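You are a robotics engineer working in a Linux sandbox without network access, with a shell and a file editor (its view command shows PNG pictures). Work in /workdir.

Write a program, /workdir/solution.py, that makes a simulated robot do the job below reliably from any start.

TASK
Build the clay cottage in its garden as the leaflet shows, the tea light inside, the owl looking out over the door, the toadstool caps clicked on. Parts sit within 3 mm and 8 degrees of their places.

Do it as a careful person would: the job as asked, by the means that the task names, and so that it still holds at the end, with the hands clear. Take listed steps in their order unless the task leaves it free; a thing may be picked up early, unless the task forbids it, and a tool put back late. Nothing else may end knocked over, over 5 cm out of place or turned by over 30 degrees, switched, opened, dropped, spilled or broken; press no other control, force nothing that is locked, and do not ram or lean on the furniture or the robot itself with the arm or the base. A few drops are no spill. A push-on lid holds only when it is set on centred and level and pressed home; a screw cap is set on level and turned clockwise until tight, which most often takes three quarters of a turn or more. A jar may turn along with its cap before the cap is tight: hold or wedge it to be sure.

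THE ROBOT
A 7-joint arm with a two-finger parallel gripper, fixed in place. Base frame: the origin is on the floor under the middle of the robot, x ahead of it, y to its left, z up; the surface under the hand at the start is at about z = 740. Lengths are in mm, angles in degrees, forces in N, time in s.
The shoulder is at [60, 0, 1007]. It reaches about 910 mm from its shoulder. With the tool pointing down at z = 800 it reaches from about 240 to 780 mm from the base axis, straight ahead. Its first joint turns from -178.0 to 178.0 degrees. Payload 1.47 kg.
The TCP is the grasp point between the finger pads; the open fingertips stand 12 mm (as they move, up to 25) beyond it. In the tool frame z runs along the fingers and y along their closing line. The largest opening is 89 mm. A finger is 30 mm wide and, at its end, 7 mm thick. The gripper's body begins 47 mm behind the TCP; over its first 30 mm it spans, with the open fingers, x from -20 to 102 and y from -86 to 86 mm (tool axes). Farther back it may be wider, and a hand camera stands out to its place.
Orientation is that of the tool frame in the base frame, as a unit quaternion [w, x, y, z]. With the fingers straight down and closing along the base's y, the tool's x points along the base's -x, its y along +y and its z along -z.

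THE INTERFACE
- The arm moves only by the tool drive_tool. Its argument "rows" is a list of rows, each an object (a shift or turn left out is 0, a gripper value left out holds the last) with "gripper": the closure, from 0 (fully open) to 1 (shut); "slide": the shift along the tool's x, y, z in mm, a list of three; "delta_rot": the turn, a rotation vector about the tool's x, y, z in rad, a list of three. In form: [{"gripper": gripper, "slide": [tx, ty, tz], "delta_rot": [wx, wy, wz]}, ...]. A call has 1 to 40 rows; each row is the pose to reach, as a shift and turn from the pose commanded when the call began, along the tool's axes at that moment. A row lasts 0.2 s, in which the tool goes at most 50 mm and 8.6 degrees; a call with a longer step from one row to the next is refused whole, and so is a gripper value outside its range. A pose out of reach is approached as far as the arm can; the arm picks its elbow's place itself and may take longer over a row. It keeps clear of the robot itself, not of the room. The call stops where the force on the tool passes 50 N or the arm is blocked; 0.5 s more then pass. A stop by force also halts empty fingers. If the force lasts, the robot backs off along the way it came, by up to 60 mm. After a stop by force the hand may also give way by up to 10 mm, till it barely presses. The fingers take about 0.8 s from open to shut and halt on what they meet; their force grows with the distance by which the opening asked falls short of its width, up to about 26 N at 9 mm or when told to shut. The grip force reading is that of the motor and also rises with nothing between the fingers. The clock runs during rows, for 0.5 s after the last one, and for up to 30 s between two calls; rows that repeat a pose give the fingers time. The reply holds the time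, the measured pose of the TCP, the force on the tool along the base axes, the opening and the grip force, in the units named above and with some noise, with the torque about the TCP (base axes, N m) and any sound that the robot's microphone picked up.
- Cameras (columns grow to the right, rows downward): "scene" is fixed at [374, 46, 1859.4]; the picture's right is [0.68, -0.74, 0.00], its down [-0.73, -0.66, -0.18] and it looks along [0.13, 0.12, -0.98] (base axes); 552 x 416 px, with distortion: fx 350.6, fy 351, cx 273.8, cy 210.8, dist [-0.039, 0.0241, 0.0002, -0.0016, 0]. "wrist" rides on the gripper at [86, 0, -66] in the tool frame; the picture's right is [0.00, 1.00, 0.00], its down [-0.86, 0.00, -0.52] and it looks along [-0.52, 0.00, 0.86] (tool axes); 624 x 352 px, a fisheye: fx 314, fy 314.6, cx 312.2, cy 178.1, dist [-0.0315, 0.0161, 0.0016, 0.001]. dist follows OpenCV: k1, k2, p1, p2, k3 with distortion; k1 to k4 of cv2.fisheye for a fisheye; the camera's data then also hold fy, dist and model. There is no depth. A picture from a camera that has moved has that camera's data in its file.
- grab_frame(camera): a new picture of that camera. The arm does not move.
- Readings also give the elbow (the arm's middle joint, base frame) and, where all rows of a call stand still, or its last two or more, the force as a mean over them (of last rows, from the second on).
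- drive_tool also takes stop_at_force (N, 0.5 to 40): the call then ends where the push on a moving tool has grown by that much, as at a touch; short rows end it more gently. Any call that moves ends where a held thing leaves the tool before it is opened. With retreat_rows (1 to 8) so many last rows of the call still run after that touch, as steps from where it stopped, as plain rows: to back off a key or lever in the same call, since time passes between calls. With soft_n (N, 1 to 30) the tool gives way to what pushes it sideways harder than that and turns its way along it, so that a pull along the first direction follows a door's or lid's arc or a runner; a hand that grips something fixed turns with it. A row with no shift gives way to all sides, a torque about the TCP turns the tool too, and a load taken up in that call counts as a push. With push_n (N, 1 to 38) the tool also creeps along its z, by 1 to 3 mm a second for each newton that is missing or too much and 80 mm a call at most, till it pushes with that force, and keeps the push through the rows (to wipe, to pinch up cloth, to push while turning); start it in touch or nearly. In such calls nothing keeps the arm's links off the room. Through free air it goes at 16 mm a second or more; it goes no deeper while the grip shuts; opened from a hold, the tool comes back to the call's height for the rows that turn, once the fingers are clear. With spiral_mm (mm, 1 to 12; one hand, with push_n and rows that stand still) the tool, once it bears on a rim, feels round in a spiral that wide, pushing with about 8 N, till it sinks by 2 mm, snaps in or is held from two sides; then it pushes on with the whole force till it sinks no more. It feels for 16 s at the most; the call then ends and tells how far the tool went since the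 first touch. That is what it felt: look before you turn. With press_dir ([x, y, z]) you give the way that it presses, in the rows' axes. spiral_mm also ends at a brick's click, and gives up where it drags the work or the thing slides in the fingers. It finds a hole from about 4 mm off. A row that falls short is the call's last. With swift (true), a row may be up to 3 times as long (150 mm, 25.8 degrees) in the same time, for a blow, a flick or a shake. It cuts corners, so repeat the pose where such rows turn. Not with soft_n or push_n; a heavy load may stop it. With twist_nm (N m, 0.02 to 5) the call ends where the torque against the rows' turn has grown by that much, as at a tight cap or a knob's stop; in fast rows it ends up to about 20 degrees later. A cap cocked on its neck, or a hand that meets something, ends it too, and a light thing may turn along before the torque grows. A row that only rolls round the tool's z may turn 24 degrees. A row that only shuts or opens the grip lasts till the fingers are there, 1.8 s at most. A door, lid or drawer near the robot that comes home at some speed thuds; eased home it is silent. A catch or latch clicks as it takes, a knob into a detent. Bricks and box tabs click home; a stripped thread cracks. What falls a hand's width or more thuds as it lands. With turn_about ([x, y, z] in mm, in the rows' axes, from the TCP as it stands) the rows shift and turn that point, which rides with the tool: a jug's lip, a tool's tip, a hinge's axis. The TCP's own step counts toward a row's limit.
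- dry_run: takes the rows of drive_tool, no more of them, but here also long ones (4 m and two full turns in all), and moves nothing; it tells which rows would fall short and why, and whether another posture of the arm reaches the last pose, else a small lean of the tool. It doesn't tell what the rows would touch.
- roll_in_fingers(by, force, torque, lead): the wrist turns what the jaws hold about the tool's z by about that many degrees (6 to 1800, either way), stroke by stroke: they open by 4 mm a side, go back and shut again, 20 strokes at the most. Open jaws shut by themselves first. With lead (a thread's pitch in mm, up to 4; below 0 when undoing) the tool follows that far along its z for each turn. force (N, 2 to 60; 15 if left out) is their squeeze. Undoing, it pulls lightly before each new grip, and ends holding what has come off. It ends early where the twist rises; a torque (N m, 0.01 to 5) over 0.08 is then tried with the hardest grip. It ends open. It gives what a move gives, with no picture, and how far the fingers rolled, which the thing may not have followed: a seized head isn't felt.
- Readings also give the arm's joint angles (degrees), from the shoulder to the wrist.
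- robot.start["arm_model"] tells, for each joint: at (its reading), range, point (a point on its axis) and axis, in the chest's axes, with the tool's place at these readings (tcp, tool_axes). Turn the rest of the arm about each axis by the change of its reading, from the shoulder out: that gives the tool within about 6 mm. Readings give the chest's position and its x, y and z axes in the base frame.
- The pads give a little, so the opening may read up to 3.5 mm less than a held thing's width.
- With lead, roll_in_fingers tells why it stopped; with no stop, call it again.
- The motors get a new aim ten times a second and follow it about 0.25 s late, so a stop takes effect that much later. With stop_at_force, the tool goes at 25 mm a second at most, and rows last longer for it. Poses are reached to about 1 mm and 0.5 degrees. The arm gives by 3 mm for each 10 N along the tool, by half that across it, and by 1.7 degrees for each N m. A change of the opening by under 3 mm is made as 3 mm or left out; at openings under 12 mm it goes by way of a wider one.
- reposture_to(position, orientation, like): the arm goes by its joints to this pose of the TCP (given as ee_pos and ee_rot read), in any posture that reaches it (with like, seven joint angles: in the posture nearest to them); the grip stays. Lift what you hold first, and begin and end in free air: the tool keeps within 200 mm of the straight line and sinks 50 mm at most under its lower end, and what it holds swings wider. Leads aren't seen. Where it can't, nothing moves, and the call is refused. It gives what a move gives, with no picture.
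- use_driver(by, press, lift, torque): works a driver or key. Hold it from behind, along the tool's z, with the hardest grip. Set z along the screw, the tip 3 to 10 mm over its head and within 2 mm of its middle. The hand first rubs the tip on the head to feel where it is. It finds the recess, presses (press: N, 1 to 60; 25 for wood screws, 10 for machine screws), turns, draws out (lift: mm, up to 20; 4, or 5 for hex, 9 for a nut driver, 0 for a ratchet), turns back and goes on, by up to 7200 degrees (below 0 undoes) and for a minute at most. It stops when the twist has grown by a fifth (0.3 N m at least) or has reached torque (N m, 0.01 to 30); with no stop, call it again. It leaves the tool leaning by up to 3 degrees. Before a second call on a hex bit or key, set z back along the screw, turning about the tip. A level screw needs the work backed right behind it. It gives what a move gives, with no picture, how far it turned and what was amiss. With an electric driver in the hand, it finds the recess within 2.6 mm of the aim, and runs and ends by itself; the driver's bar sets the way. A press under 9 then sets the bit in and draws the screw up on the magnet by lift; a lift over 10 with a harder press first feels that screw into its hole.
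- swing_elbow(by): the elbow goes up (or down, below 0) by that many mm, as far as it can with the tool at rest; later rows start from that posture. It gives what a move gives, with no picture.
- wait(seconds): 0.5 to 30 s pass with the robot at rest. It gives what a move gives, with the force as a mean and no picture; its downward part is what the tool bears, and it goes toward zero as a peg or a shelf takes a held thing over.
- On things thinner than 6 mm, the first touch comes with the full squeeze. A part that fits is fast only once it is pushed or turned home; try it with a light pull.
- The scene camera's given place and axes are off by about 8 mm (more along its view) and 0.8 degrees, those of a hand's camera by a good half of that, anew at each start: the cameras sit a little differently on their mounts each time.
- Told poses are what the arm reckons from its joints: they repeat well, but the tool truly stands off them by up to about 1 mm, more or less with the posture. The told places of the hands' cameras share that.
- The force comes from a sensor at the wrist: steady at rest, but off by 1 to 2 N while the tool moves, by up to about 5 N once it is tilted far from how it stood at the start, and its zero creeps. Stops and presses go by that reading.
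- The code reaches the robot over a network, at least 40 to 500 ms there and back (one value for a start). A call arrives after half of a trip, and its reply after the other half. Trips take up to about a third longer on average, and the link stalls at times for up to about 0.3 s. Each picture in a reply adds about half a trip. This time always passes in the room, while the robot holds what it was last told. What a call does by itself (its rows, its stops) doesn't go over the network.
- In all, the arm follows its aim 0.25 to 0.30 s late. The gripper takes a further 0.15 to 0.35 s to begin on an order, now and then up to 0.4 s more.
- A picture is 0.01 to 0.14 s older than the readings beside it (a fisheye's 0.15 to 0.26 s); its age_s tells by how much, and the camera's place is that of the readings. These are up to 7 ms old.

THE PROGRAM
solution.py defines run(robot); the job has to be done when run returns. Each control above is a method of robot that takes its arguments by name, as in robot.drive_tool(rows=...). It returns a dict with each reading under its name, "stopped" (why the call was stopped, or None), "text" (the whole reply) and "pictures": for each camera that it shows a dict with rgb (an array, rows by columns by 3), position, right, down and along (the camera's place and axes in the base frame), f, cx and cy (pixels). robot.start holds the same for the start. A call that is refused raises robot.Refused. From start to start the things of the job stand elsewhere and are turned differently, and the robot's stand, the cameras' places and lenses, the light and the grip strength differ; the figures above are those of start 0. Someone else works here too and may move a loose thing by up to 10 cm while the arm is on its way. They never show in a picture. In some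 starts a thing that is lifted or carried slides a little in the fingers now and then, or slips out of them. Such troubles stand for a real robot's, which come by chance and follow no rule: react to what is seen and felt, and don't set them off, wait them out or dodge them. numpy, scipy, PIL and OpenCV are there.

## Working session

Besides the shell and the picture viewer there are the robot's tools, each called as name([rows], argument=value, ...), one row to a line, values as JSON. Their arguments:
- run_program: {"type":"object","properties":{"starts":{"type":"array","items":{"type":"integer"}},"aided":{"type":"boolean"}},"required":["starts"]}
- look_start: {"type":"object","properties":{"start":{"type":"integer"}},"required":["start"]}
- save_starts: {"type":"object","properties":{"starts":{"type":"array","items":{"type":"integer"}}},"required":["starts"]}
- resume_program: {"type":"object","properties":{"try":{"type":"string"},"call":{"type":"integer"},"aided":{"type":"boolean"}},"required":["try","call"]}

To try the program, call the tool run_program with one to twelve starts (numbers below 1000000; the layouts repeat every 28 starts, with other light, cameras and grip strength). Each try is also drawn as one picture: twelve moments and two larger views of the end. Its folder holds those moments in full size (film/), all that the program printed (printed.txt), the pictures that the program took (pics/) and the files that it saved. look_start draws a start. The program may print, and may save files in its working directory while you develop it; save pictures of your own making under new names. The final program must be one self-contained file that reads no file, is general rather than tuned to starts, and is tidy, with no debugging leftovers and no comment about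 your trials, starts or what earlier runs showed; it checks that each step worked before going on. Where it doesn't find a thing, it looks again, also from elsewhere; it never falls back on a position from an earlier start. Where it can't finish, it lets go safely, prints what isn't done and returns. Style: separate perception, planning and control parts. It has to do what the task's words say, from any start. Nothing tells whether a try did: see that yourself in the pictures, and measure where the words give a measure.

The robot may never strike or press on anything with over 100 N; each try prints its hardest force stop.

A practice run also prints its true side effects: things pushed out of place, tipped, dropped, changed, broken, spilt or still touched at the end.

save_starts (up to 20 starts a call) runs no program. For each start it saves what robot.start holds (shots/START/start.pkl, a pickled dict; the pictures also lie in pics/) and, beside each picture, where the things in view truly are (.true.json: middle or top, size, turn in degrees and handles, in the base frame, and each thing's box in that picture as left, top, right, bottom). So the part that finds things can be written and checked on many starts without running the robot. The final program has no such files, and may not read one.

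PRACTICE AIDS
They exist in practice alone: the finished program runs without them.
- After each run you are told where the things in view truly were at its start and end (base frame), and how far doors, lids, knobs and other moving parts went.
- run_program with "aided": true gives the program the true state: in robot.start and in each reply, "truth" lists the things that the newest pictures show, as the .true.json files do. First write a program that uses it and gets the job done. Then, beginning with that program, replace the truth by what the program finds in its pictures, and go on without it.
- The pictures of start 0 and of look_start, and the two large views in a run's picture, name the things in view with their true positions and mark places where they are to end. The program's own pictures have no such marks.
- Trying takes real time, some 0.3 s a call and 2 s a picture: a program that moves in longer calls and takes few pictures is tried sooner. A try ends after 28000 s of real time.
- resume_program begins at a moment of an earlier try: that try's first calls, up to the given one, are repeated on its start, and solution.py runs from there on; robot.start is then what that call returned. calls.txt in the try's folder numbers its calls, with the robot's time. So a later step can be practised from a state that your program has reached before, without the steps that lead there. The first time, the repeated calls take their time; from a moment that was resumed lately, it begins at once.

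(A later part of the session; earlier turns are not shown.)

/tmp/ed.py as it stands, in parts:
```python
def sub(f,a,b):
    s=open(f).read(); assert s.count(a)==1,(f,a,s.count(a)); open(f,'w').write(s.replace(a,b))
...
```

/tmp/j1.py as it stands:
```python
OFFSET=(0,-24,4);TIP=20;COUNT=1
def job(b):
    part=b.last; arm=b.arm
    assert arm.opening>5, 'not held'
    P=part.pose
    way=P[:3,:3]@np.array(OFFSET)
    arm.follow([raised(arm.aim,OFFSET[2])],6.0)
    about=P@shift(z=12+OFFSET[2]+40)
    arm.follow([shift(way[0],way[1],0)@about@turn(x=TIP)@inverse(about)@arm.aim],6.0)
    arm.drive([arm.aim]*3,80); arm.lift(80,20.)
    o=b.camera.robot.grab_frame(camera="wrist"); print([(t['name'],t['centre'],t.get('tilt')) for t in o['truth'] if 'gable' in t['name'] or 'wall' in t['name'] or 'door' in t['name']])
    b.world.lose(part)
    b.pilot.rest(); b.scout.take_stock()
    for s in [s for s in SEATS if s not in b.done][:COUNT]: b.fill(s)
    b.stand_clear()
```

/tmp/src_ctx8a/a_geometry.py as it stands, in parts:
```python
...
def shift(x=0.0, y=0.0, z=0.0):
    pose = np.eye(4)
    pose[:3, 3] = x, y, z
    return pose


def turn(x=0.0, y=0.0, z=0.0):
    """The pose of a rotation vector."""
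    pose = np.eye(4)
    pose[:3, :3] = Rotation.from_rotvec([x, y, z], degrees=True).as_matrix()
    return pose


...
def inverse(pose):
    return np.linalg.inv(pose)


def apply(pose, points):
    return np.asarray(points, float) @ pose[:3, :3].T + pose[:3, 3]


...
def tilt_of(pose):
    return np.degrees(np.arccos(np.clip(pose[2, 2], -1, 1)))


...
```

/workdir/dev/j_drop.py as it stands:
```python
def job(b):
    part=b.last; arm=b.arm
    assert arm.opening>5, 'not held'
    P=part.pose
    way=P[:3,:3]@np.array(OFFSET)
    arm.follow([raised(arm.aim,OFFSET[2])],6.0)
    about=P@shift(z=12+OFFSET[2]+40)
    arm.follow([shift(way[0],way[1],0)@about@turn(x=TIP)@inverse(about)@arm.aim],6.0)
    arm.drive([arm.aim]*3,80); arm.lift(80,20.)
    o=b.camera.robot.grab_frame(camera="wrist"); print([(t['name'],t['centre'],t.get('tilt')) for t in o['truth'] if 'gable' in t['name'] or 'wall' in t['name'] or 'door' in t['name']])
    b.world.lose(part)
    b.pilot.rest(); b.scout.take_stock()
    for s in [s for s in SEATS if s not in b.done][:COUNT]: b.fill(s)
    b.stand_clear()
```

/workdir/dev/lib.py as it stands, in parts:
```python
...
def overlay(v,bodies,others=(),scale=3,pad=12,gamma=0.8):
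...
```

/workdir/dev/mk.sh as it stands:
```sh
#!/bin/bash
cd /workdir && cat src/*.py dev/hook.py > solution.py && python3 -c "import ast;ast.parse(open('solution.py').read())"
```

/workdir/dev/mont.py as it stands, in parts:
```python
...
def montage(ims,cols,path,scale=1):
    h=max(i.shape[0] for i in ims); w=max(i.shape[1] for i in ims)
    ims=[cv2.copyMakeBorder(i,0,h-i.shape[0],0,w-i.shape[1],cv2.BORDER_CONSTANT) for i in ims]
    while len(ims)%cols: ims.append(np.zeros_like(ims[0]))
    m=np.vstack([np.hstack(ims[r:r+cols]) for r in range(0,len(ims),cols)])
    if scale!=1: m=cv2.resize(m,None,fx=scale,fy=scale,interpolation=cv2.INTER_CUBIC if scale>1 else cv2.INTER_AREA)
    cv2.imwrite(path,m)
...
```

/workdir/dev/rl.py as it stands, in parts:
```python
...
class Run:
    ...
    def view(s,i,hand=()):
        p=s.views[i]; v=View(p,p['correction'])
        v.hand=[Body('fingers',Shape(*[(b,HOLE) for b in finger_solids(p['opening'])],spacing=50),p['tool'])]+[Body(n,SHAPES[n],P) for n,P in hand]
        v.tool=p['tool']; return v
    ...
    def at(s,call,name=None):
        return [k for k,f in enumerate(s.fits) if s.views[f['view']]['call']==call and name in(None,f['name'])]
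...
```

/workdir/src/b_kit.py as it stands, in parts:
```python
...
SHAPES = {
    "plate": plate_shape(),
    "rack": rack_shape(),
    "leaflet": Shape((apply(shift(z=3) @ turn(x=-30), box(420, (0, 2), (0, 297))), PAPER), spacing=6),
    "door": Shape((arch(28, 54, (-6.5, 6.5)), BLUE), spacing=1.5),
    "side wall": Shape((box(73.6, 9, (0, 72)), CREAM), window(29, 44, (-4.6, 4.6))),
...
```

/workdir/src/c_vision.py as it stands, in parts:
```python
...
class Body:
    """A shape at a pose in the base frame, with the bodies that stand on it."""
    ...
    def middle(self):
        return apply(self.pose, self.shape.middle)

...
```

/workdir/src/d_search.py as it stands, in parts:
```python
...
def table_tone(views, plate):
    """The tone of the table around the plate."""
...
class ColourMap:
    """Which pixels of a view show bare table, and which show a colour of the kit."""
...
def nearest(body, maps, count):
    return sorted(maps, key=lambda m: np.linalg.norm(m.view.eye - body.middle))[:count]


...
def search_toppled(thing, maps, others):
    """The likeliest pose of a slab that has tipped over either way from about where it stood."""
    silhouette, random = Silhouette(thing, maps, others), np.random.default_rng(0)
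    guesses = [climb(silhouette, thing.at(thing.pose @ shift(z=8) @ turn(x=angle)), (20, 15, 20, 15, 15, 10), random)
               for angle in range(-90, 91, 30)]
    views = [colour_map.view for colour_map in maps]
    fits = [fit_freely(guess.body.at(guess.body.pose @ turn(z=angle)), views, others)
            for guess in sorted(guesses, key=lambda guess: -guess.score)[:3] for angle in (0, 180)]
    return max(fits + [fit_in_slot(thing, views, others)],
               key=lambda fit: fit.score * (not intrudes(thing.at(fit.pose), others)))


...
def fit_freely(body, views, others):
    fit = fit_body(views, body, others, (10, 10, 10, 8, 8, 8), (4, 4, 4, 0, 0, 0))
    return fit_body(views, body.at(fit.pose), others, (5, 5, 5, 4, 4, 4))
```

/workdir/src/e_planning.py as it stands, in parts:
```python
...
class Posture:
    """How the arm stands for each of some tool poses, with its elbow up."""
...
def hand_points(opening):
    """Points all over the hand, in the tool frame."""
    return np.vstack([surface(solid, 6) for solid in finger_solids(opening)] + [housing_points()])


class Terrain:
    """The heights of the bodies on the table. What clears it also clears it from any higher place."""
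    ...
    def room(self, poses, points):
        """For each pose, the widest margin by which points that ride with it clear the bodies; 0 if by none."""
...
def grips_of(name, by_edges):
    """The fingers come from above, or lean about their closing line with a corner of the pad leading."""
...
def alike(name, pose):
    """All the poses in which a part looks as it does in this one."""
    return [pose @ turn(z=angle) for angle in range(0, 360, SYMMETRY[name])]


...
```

resume_program(try="031_start159", call=73, aided=true)

```text
start 159: the program ran to its end; ended at 600 s after 152 calls; force stops 0; side effects: none; picture: runs/047_start159/film.png
truly, at the start (base frame, mm): garden plate middle [450.0, 243.0, 780.0], turned 156.0 degrees; electric tea light middle [865.0, 114.0, 758.0], turned 43.0 degrees; cottage door middle [266.0, 357.0, 773.0], turned -42.0 degrees; doorway gable middle [372.0, 475.0, 802.0], turned -42.0 degrees; cottage side wall middle [301.0, 396.0, 782.0], turned -42.0 degrees; window gable middle [406.0, 514.0, 802.0], turned -42.0 degrees; cottage side wall middle [335.0, 434.0, 782.0], turned -42.0 degrees; cottage roof middle [734.0, 127.0, 783.0], turned -43.0 degrees; chimney middle [577.0, 75.0, 759.0], turned 71.0 degrees; chimney pot middle [786.0, 39.0, 748.0], turned 180.0 degrees; little owl middle [692.0, 41.0, 759.0], turned -125.0 degrees; large fir tier middle [226.0, 481.0, 750.0], turned -147.0 degrees; medium fir tier middle [529.0, 431.0, 750.0], turned 119.0 degrees; small fir tier middle [407.0, 594.0, 757.0], turned 126.0 degrees; picket fence middle [622.0, 25.0, 759.0], turned 8.0 degrees; picket fence middle [661.0, -120.0, 759.0], turned -79.0 degrees
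truly, at the end (base frame, mm): garden plate middle [450.0, 243.0, 780.0], turned 156.0 degrees; electric tea light middle [479.0, 204.0, 762.0], turned 48.0 degrees; cottage door middle [236.0, 318.0, 746.0], turned -29.0 degrees; doorway gable middle [372.0, 475.0, 802.0], turned -42.0 degrees; cottage side wall middle [301.0, 396.0, 782.0], turned -42.0 degrees; window gable middle [406.0, 514.0, 802.0], turned -42.0 degrees; cottage side wall middle [335.0, 434.0, 782.0], turned -42.0 degrees; cottage roof middle [673.0, 157.0, 783.0], turned -43.0 degrees; chimney middle [577.0, 75.0, 759.0], turned 71.0 degrees; chimney pot middle [786.0, 39.0, 748.0], turned 180.0 degrees; little owl middle [692.0, 41.0, 759.0], turned -125.0 degrees; large fir tier middle [226.0, 481.0, 750.0], turned -147.0 degrees; medium fir tier middle [529.0, 431.0, 750.0], turned 119.0 degrees; small fir tier middle [407.0, 594.0, 757.0], turned 126.0 degrees; picket fence middle [622.0, 25.0, 759.0], turned 8.0 degrees; picket fence middle [661.0, -120.0, 759.0], turned -79.0 degrees
[('cottage door', [236.0, 318.0, 746.0], 90), ('doorway gable', [372.0, 475.0, 802.0], 0), ('cottage side wall', [301.0, 396.0, 782.0], 0), ('window gable', [406.0, 514.0, 802.0], 0), ('cottage side wall', [335.0, 434.0, 782.0], 0)]
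door: there is no way to grip it
door: there is no way to grip it
door: there is no way to grip it
door: there is no way to grip it
door: there is no way to grip it
door: there is no way to grip it
JOB TROUBLE the door could not be put in its place
```

```bash
cd /workdir && cat runs/047_start159/notes.txt | grep -v "  fit" | grep -v stock | cut -c1-170 | head -30; cat dev/rl.py; cat dev/t_flat.py
```

```text
[28] racked side wall 0.84 [-0.2   0.29 -0.11  0.17  0.   -0.01]
[28] racked side wall 0.82 [-0.07  0.01 -0.03  0.02  0.01 -0.02]
[28] racked doorway gable 0.8 [-0.1   0.21 -0.09  0.15  0.09 -0.  ]
[28] racked window gable 0.79 [-0.04  0.05 -0.06  0.05  0.07  0.06]
[28] TOPPLED door 0.68 [237.28 320.08 746.79] 91
[35] measure door 0.48 [-0.25 -0.33 -1.27 -1.53  0.23  1.65]
[35] roof [0.89] [672.9  156.95]
[35] TROUBLE there is no way to grip it
[58] racked side wall 0.8 [ 0.    0.3  -0.09  0.24  0.01  0.  ]
[58] racked side wall 0.75 [-0.04  0.18 -0.09  0.18 -0.02  0.01]
[58] racked doorway gable 0.8 [-0.21  0.08 -0.16  0.09  0.13 -0.04]
[58] racked window gable 0.79 [-0.15 -0.14 -0.26 -0.08  0.1  -0.01]
[58] TROUBLE there is no way to grip it
[81] racked side wall 0.9 [ 0.11  0.27 -0.05  0.16  0.   -0.04]
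[81] racked side wall 0.77 [ 0.    0.21  0.02  0.12 -0.02  0.04]
[81] racked doorway gable 0.83 [-0.16  0.21  0.    0.14  0.06 -0.08]
[81] racked window gable 0.78 [ 0.12  0.12  0.    0.09 -0.03 -0.01]
[81] TROUBLE there is no way to grip it
[104] racked side wall 0.84 [-0.17  0.39  0.11  0.19 -0.    0.06]
[104] racked side wall 0.83 [-0.05  0.12  0.16  0.07 -0.   -0.03]
[104] racked doorway gable 0.78 [ 0.    0.29 -0.03  0.15  0.04  0.02]
[104] racked window gable 0.81 [-0.03  0.06  0.    0.02  0.02  0.28]
[104] TROUBLE there is no way to grip it
[127] racked side wall 0.8 [ 0.06  0.16  0.16 -0.04  0.01  0.02]
[127] racked side wall 0.76 [-0.05  0.06  0.05 -0.07  0.01  0.12]
[127] racked doorway gable 0.79 [0.11 0.23 0.05 0.1  0.01 0.13]
[127] racked window gable 0.79 [0.07 0.1  0.06 0.1  0.02 0.14]
[127] TROUBLE there is no way to grip it
[150] racked side wall 0.88 [-0.06  0.37  0.04  0.19  0.03  0.03]
[150] racked side wall 0.79 [ 0.14  0.44  0.03  0.28 -0.03 -0.01]
exec(open('/workdir/dev/lib.py').read())
class Run:
    def __init__(s,d):
        s.L=pickle.load(open(f'/workdir/runs/{d}/log.pkl','rb')); s.fits=s.L['fits']; s.views=s.L['views']; s.moves=s.L['moves']
    def view(s,i,hand=()):
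        p=s.views[i]; v=View(p,p['correction'])
        v.hand=[Body('fingers',Shape(*[(b,HOLE) for b in finger_solids(p['opening'])],spacing=50),p['tool'])]+[Body(n,SHAPES[n],P) for n,P in hand]
        v.tool=p['tool']; return v
    def get(s,k):
        f=s.fits[k]; return s.view(f['view'],f['hand']),Body(f['name'],SHAPES[f['name']],f['fit']),[Body(n,SHAPES[n],P) for n,P in f['others']],f
    def at(s,call,name=None):
        return [k for k,f in enumerate(s.fits) if s.views[f['view']]['call']==call and name in(None,f['name'])]
    def show(s,ks,cols=4,scale=2,path='v/m.png',pad=20):
        ims=[]
        for k in ks:
            v,b,o,f=s.get(k); im=overlay(v,[b],o,scale=scale,pad=pad); cv2.putText(im,'%d %.2f'%(s.views[f['view']]['call'],f['score']),(2,14),0,0.5,(0,255,0),1); ims.append(im)
        montage(ims,cols,'/workdir/'+path)
def pose_of(o):
    P=shift(*o['ee_pos']); P[:3,:3]=Rotation.from_quat(np.roll(o['ee_rot'],-1)).as_matrix(); return P
exec(open('/workdir/dev/rl.py').read())
R0=Run('031_start156'); f=[f for f in R0.fits if R0.views[f['view']]['call']<=113][-1]
R=Run('037_start156')
lost=Body(f['name'],SHAPES[f['name']],f['pose']); others=[Body(n,SHAPES[n],P) for n,P in f['others']]
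plate=[o for o in others if o.name=='plate'][0]; tab=table_tone([R0.view(i) for i in range(10)],plate)
views=[R.view(i) for i,v in enumerate(R.views) if 8<=v['call']<=29 and 'correction' in v]
maps=[ColourMap(v,tab) for v in views]
fit=search_toppled(lost,nearest(lost,maps,4),others); b=lost.at(fit.pose)
close=[R.view(i) for i,v in enumerate(R.views) if 29<v['call']<=40 and 'correction' in v]
fit=fit_freely(b,close,others); b=lost.at(fit.pose); print(fit.score,b.middle,tilt_of(b.pose))
pickle.dump((b.pose,[(o.name,o.pose) for o in others]),open('/tmp/flat156.pkl','wb'))
montage([cv2.resize(overlay(v,[b],others,scale=1,pad=40),(330,250)) for v in close],3,'/workdir/v/m.png')
T=Terrain(others)
for g in grips_of(b.name,True):
    P=b.pose@g.tool
    if g.width>20 and P[2,2]<-0.5: po=Posture(P[None]); print(round(180-tilt_of(P)),round(180-tilt_of(g.tool)),'camup',g.tool[2,0].round(1),'reserve',po.reserve.round(),'room',T.room([P],hand_points(88)))
```

View /workdir/runs/047_start159/film.png

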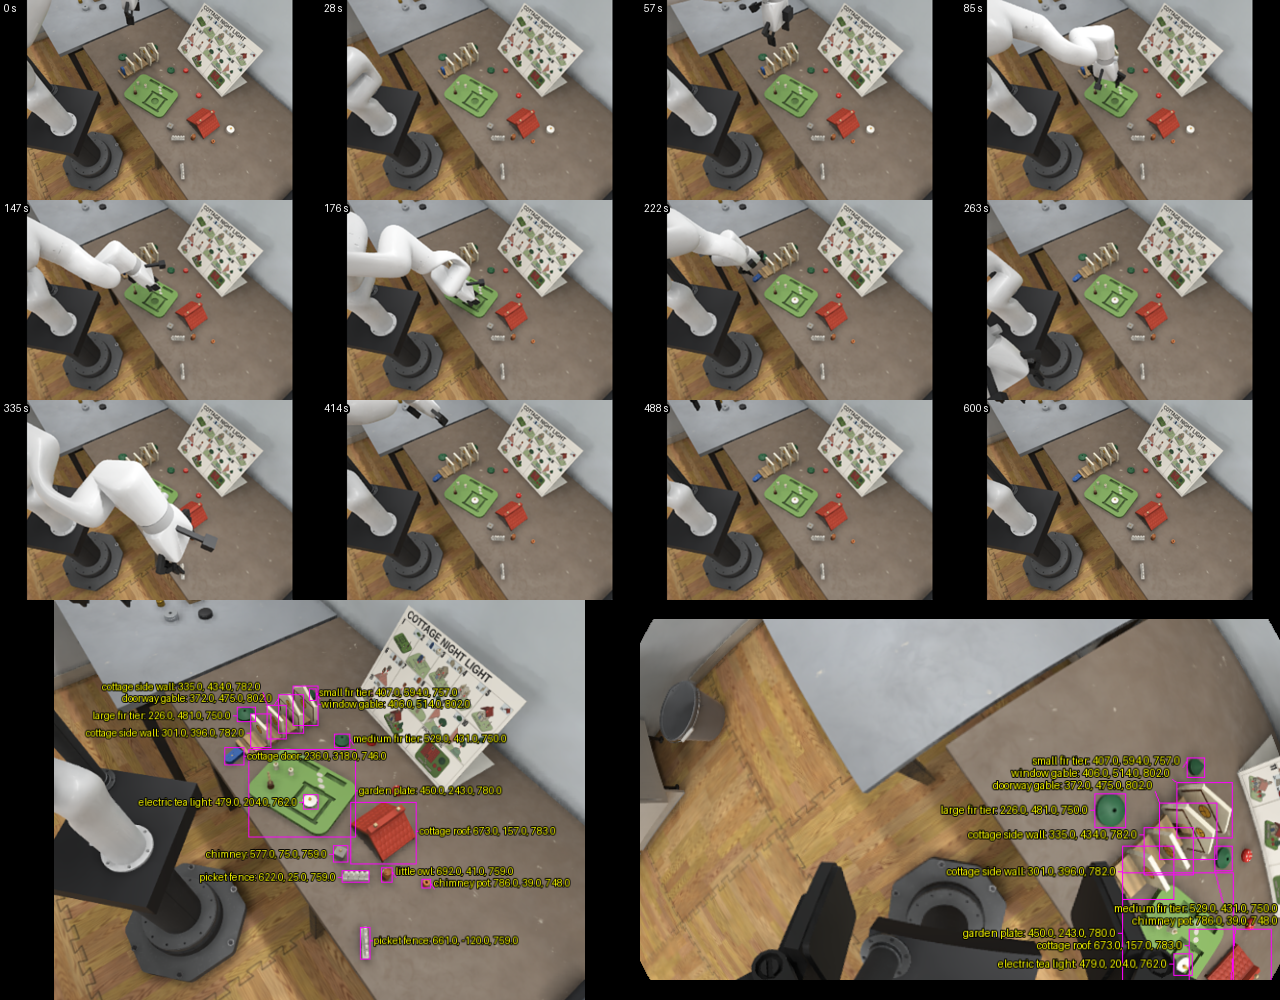

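```bash
cd /workdir && cat > dev/t_door.py <<'EOF'
exec(open('/workdir/dev/rl.py').read())
R0=Run('031_start159'); f=[f for f in R0.fits if R0.views[f['view']]['call']<=73][-1]
R=Run('047_start159')
lost=Body(f['name'],SHAPES[f['name']],f['pose']); others=[Body(n,SHAPES[n],P) for n,P in f['others']]
plate=[o for o in others if o.name=='plate'][0]; tab=table_tone([R0.view(i) for i in range(10)],plate)
views=[R.view(i) for i,v in enumerate(R.views) if 8<=v['call']<=28 and 'correction' in v]
maps=[ColourMap(v,tab) for v in views]
fit=search_toppled(lost,nearest(lost,maps,4),others); b=lost.at(fit.pose); print(fit.score,b.middle,tilt_of(b.pose))
close=[R.view(i) for i,v in enumerate(R.views) if 28<v['call']<=36 and 'correction' in v]
fit=fit_freely(b,close,others); b=lost.at(fit.pose); print(fit.score,b.middle,tilt_of(b.pose),b.pose.round(2))
print([ [t for t in v['truth'] if 'door' in t['name'] and 'way' not in t['name']] for v in R.views[-1:]])
pickle.dump((b.pose,[(o.name,o.pose) for o in others]),open('/tmp/flatdoor.pkl','wb'))
montage([cv2.resize(overlay(v,[b],others,scale=3,pad=20),(400,400)) for v in close],3,'/workdir/v/m.png')
T=Terrain(others)
for src in alike('door',b.pose):
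  for g in grips_of(b.name,True):
    P=src@g.tool
    if g.width>20 and P[2,2]<-0.5: po=Posture(P[None]); print(round(180-tilt_of(P)),round(180-tilt_of(g.tool)),'camup',g.tool[2,0].round(1),'reserve',po.reserve.round(),'room',T.room([P],hand_points(42)), apply(P,hand_points(42))[:,2].min().round(1))
EOF
python3 dev/t_door.py
```

```text
0.6816143497757847 [237.29 320.13 746.79] 90.59948422703266
0.48804780876494025 [236.78 318.89 747.21] 89.40962627928873 [[ -0.88  -0.     0.48 223.72]
 [  0.48  -0.01   0.88 295.26]
 [  0.     1.     0.01 746.93]
 [  0.     0.     0.     1.  ]]
[[{'name': 'cottage door', 'centre': [236.0, 318.0, 746.0], 'size': [28.0, 13.0, 54.0], 'yaw': -29.0, 'tilt': 90, 'foot_top_z': [740.0, 753.0]}]]
1 90 camup -1.0 reserve [140.] room [0] 743.3
2 87 camup -1.0 reserve [154.] room [0] 743.6
4 93 camup -1.0 reserve [126.] room [0] 743.3
7 82 camup -1.0 reserve [178.] room [0] 743.6
9 98 camup -1.0 reserve [103.] room [0] 743.3
15 74 camup -1.0 reserve [211.] room [0] 743.5
17 106 camup -1.0 reserve [74.] room [0] 743.3
23 66 camup -0.9 reserve [234.] room [1] 743.4
25 114 camup -0.9 reserve [46.] room [0] 743.3
31 58 camup -0.8 reserve [197.] room [0] 743.3
33 122 camup -0.8 reserve [19.] room [6] 743.2
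39 50 camup -0.8 reserve [161.] room [0] 743.2
41 130 camup -0.8 reserve [-5.] room [0] 730.9
47 42 camup -0.7 reserve [126.] room [0] 743.1
49 138 camup -0.7 reserve [-24.] room [0] 714.4
```

View /workdir/v/m.png

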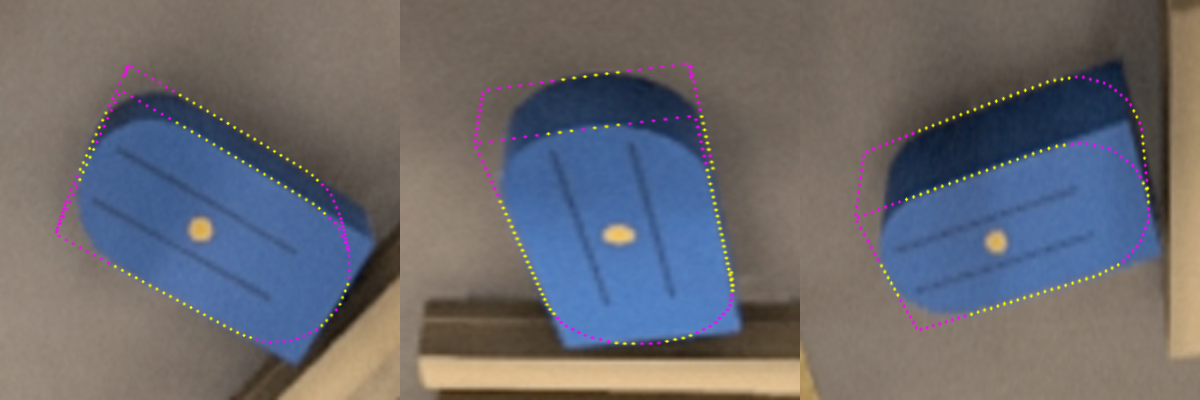

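```bash
cd /workdir && cat dev/ed.py && python3 - <<'EOF'
exec(open('/workdir/dev/ed.py').read())
sub(S,'''    views = [colour_map.view for colour_map in maps]
    fits = [fit_freely(guess.body.at(guess.body.pose @ turn(z=angle)), views, others)
            for guess in sorted(guesses, key=lambda guess: -guess.score)[:3] for angle in (0, 180)]
''','''    views, about = [colour_map.view for colour_map in maps], shift(z=thing.shape.middle[2])
    flips = [about @ turn(y=over) @ turn(z=around) @ inverse(about) for over in (0, 180) for around in (0, 180)]
    fits = [fit_freely(thing.at(guess.body.pose @ flip), views, others)
            for guess in sorted(guesses, key=lambda guess: -guess.score)[:3] for flip in flips]
''')
EOF
python3 dev/t_door.py
```

```text
def sub(f,a,b):
    s=open(f).read(); assert s.count(a)==1,(f,a,s.count(a)); open(f,'w').write(s.replace(a,b))
K,V,S,P,C=['/workdir/src/'+n for n in ('b_kit.py','c_vision.py','d_search.py','e_planning.py','f_control.py')]
0.9811320754716981 [236.5  318.64 746.68] 90.6988735154383
0.9938775510204082 [236.58 318.39 747.03] 90.18586611405497 [[ -0.87   0.    -0.49 249.88]
 [  0.49   0.    -0.87 341.89]
 [  0.    -1.    -0.   747.12]
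 [  0.     0.     0.     1.  ]]
[[{'name': 'cottage door', 'centre': [236.0, 318.0, 746.0], 'size': [28.0, 13.0, 54.0], 'yaw': -29.0, 'tilt': 90, 'foot_top_z': [740.0, 753.0]}]]
0 90 camup -1.0 reserve [113.] room [0] 743.0
3 87 camup -1.0 reserve [99.] room [0] 743.0
3 93 camup -1.0 reserve [127.] room [0] 743.1
8 82 camup -1.0 reserve [77.] room [6] 743.0
8 98 camup -1.0 reserve [151.] room [0] 743.1
16 74 camup -1.0 reserve [48.] room [12] 743.0
16 106 camup -1.0 reserve [185.] room [0] 743.0
24 66 camup -0.9 reserve [19.] room [12] 742.9
24 114 camup -0.9 reserve [221.] room [0] 743.0
32 58 camup -0.8 reserve [-8.] room [12] 742.9
32 122 camup -0.8 reserve [224.] room [0] 742.9
40 50 camup -0.8 reserve [-32.] room [12] 742.8
40 130 camup -0.8 reserve [188.] room [0] 732.1
48 42 camup -0.7 reserve [-52.] room [0] 742.7
48 138 camup -0.7 reserve [153.] room [0] 715.6
```

```bash
cd /workdir && (echo "OFFSET=(0,-24,4);TIP=20;COUNT=1"; sed 's/b.world.lose(part)/b.world.lose(part); b.ATTEMPTS=2/' dev/j_drop.py) > /tmp/j1.py; python3 dev/restore.py 031_start159 73 /tmp/j1.py
```

```text
(no output)
```

resume_program(try="031_start159", call=73, aided=true)

```text
start 159: the program ran to its end; ended at 484 s after 100 calls; force stops 0; side effects: none; picture: runs/048_start159/film.png
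truly, at the start (base frame, mm): garden plate middle [450.0, 243.0, 780.0], turned 156.0 degrees; electric tea light middle [865.0, 114.0, 758.0], turned 43.0 degrees; cottage door middle [266.0, 357.0, 773.0], turned -42.0 degrees; doorway gable middle [372.0, 475.0, 802.0], turned -42.0 degrees; cottage side wall middle [301.0, 396.0, 782.0], turned -42.0 degrees; window gable middle [406.0, 514.0, 802.0], turned -42.0 degrees; cottage side wall middle [335.0, 434.0, 782.0], turned -42.0 degrees; cottage roof middle [734.0, 127.0, 783.0], turned -43.0 degrees; chimney middle [577.0, 75.0, 759.0], turned 71.0 degrees; chimney pot middle [786.0, 39.0, 748.0], turned 180.0 degrees; little owl middle [692.0, 41.0, 759.0], turned -125.0 degrees; large fir tier middle [226.0, 481.0, 750.0], turned -147.0 degrees; medium fir tier middle [529.0, 431.0, 750.0], turned 119.0 degrees; small fir tier middle [407.0, 594.0, 757.0], turned 126.0 degrees; picket fence middle [622.0, 25.0, 759.0], turned 8.0 degrees; picket fence middle [661.0, -120.0, 759.0], turned -79.0 degrees
truly, at the end (base frame, mm): garden plate middle [450.0, 243.0, 780.0], turned 156.0 degrees; electric tea light middle [479.0, 204.0, 762.0], turned 48.0 degrees; cottage door middle [496.0, 243.0, 771.0], turned 156.0 degrees; doorway gable middle [372.0, 475.0, 802.0], turned -42.0 degrees; cottage side wall middle [301.0, 396.0, 782.0], turned -42.0 degrees; window gable middle [406.0, 514.0, 802.0], turned -42.0 degrees; cottage side wall middle [335.0, 434.0, 782.0], turned -42.0 degrees; cottage roof middle [673.0, 157.0, 783.0], turned -43.0 degrees; chimney middle [577.0, 75.0, 759.0], turned 71.0 degrees; chimney pot middle [786.0, 39.0, 748.0], turned 180.0 degrees; little owl middle [692.0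, 41.0, 759.0], turned -125.0 degrees; large fir tier middle [226.0, 481.0, 750.0], turned -147.0 degrees; medium fir tier middle [529.0, 431.0, 750.0], turned 119.0 degrees; small fir tier middle [407.0, 594.0, 757.0], turned 126.0 degrees; picket fence middle [622.0, 25.0, 759.0], turned 8.0 degrees; picket fence middle [661.0, -120.0, 759.0], turned -79.0 degrees
[('cottage door', [234.0, 320.0, 746.0], 90), ('doorway gable', [372.0, 475.0, 802.0], 0), ('cottage side wall', [301.0, 396.0, 782.0], 0), ('window gable', [406.0, 514.0, 802.0], 0), ('cottage side wall', [335.0, 434.0, 782.0], 0)]
```

```bash
cd /workdir && cat runs/048_start159/notes.txt | grep -v "  fit" | grep -v stock | grep -v racked | cut -c1-170 | head -40
```

```text
[28] TOPPLED door 0.97 [234.44 320.14 746.84] 91
[35] measure door 0.99 [ 0.16 -0.28  0.13 -0.75  0.1  -1.23]
[35] roof [0.9] [672.9  156.97]
[35] == door 18.3 w 28 lean 82 tip 0 STAGING [None, 18.3]
[41] measure door 0.97 [ 0.14 -0.03  0.08  0.04  0.07  0.31]
[46] gripped 27.8 28 [-0.14  0.22 -0.42  0.    0.17  0.15]
[52] lower 3.0 [ 0.18  0.44 -0.56  0.13 -0.18  0.05] 
[54] == door 11.3 w 28 lean 42 tip 0 STAGING [None, 11.3]
[61] measure door 0.98 [ 0.34  0.21 -0.34 -0.11 -0.13  0.22]
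[66] gripped 27.8 28 [-0.39 -0.12  0.21  0.09 -0.15 -0.15]
[72] lower 3.0 [-0.08 -0.25  0.25 -0.06  0.09  0.15] 
[74] == door 0.2 w 13 lean 0 tip 0  [0.2]
[84] gripped 12.9 13 [ 0.14  0.03  0.15  0.1  -0.06  0.15]
[89] probe [0. 0. 0.]
[91] lower 3.0 [ 0.09  0.16 -0.31 -0.14  0.02  0.27] 
[99] cpu 22 s
```

```bash
cd /workdir && sed -n 48,56p runs/031_start159/notes.txt | cut -c1-120; (echo "OFFSET=(0,15,4);TIP=20;COUNT=1"; sed 's/b.world.lose(part)/b.world.lose(part); b.ATTEMPTS=3/' dev/j_drop.py) > /tmp/j1.py; python3 dev/restore.py 031_start159 116 /tmp/j1.py
```

```text
[107] == window gable 0.4 w 9 lean 0 tip 0  [0.4]
[110]   fit rack [-0.17 -0.21  0.02  0.   -0.    0.08] 0.59 517
[110]   fit window gable [ 0.17  0.24 -0.   -0.    0.   -0.01] 0.84 287
[113]   fit window gable [ 0.05 -0.28 -0.02  0.01  0.    0.04] 0.71 171
[115] gripped 9.2 9 [ 0.31 -0.09  0.26  0.11  0.07 -0.05]
[120]   fit plate [-0.12 -0.04 -0.06  0.   -0.   -0.01] 0.88 434
[120] probe [0. 0. 0.]
[122] lower 3.0 [ 0.23 -0.2   0.29 -0.19 -0.11 -0.11] 
[127]   fit plate [-0.05 -0.31 -0.06  0.   -0.   -0.04] 0.89 548
```

resume_program(try="031_start159", call=116, aided=true)

```text
start 159: the program ran to its end; ended at 682 s after 128 calls; force stops 0; side effects: none; picture: runs/049_start159/film.png
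truly, at the start (base frame, mm): garden plate middle [450.0, 243.0, 780.0], turned 156.0 degrees; electric tea light middle [865.0, 114.0, 758.0], turned 43.0 degrees; cottage door middle [266.0, 357.0, 773.0], turned -42.0 degrees; doorway gable middle [372.0, 475.0, 802.0], turned -42.0 degrees; cottage side wall middle [301.0, 396.0, 782.0], turned -42.0 degrees; window gable middle [406.0, 514.0, 802.0], turned -42.0 degrees; cottage side wall middle [335.0, 434.0, 782.0], turned -42.0 degrees; cottage roof middle [734.0, 127.0, 783.0], turned -43.0 degrees; chimney middle [577.0, 75.0, 759.0], turned 71.0 degrees; chimney pot middle [786.0, 39.0, 748.0], turned 180.0 degrees; little owl middle [692.0, 41.0, 759.0], turned -125.0 degrees; large fir tier middle [226.0, 481.0, 750.0], turned -147.0 degrees; medium fir tier middle [529.0, 431.0, 750.0], turned 119.0 degrees; small fir tier middle [407.0, 594.0, 757.0], turned 126.0 degrees; picket fence middle [622.0, 25.0, 759.0], turned 8.0 degrees; picket fence middle [661.0, -120.0, 759.0], turned -79.0 degrees
truly, at the end (base frame, mm): garden plate middle [450.0, 243.0, 780.0], turned 156.0 degrees; electric tea light middle [479.0, 204.0, 762.0], turned 48.0 degrees; cottage door middle [496.0, 243.0, 771.0], turned 156.0 degrees; doorway gable middle [495.0, 240.0, 800.0], turned 156.0 degrees; cottage side wall middle [301.0, 395.0, 782.0], turned -42.0 degrees; window gable middle [462.0, 169.0, 800.0], turned -24.0 degrees; cottage side wall middle [335.0, 434.0, 782.0], turned -42.0 degrees; cottage roof middle [673.0, 157.0, 783.0], turned -43.0 degrees; chimney middle [577.0, 75.0, 759.0], turned 71.0 degrees; chimney pot middle [786.0, 39.0, 748.0], turned 180.0 degrees; little owl middle [692.0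, 41.0, 759.0], turned -125.0 degrees; large fir tier middle [226.0, 481.0, 750.0], turned -147.0 degrees; medium fir tier middle [529.0, 431.0, 750.0], turned 119.0 degrees; small fir tier middle [407.0, 594.0, 757.0], turned 126.0 degrees; picket fence middle [622.0, 25.0, 759.0], turned 8.0 degrees; picket fence middle [661.0, -120.0, 759.0], turned -79.0 degrees
[('cottage door', [496.0, 243.0, 771.0], 0), ('doorway gable', [495.0, 240.0, 800.0], 0), ('cottage side wall', [301.0, 395.0, 782.0], 0), ('window gable', [397.0, 504.0, 762.0], 90), ('cottage side wall', [335.0, 434.0, 782.0], 0)]
window gable: the arm was stopped (stopped in row 7: the held thing left the tool; the commanded pose is now the measured one)
```

```bash
cd /workdir && cat runs/049_start159/notes.txt | grep -v "  fit" | grep -v stock | grep -v racked | cut -c1-170 | head -40
```

```text
[28] TOPPLED window gable 0.85 [396.99 504.33 762.46] 90
[36] measure window gable 0.86 [ 0.02 -0.79  0.12 -0.45  0.06 -0.49]
[36] roof [0.9] [672.93 156.95]
[36] == window gable 21.4 w 18.5 lean 50 tip 0 STAGING [None, 21.4]
[44] measure window gable 0.86 [ 0.13 -0.14  0.02 -0.   -0.05 -0.04]
[49] gripped 18.9 18.5 [-0.3   0.38  0.16 -0.11 -0.04  0.04]
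[51] TROUBLE the arm was stopped (stopped in row 7: the held thing left the tool; the commanded pose is now the measured one)
[75] TOPPLED window gable 0.81 [391.31 507.32 762.63] 90
[83] measure window gable 0.86 [ 0.43 -1.13 -0.13 -0.4  -0.01 -0.45]
[83] == window gable 21.4 w 18.5 lean 50 tip 0 STAGING [None, 21.4]
[91] measure window gable 0.86 [-0.03 -0.29  0.01 -0.18 -0.04 -0.01]
[96] gripped 18.9 18.5 [-0.12 -0.29 -0.34 -0.17 -0.19  0.17]
[102] lower 3.0 [ 0.66 -0.13 -0.49 -0.11 -0.25  0.02] 
[104] == window gable 0.2 w 9 lean 0 tip 0  [0.2]
[112] gripped 8.9 9 [ 0.21 -0.26 -0.38 -0.06  0.1   0.08]
[117] probe [0. 0. 0.]
[119] lower 3.0 [-0.12 -0.24 -0.05 -0.05 -0.06  0.28] 
[127] cpu 38 s
```

```bash
cd /workdir && cp -r src /tmp/src_ctx9a && python3 dev/final.py; bash dev/mk.sh; for d in runs/0[12]*; do grep -H -B30 "left the tool\|has slipped" $d/notes.txt 2>/dev/null | grep "==\|left the tool\|slipped" | grep -B1 "left the tool\|slipped" | cut -c1-90; done | head -60
```

```text
once only: ['run', '__len__']
1990 lines; long: []
runs/017_start116/notes.txt-[280] == medium tier 1.0 w 44 lean 0 tip 0  [1.0]
runs/017_start116/notes.txt:[292] TROUBLE the arm was stopped (stopped in row 6: the held 
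runs/017_start134/notes.txt:[436] TROUBLE it has slipped
runs/019_start138/notes.txt-[389] == small tier 1.0 w 32 lean 0 tip 0  [1.0]
runs/019_start138/notes.txt:[400] TROUBLE the arm was stopped (stopped in row 4: the held 
runs/026_start141/notes.txt-[173] == side wall 0.5 w 9 lean 3 tip 0  [0.5]
runs/026_start141/notes.txt:[184] TROUBLE the arm was stopped (stopped in row 4: the held 
--
runs/026_start141/notes.txt-[312] == large tier 0.2 w 54 lean 0 tip 0  [0.2]
runs/026_start141/notes.txt:[322] TROUBLE the arm was stopped (stopped in row 5: the held 
runs/027_start141/notes.txt-[247] == large tier 0.2 w 54 lean 0 tip 0  [0.2]
runs/027_start141/notes.txt:[256] TROUBLE the arm was stopped (stopped in row 9: the held 
runs/027_start141/notes.txt:[258] TROUBLE the arm was stopped (stopped in row 3: the held 
```

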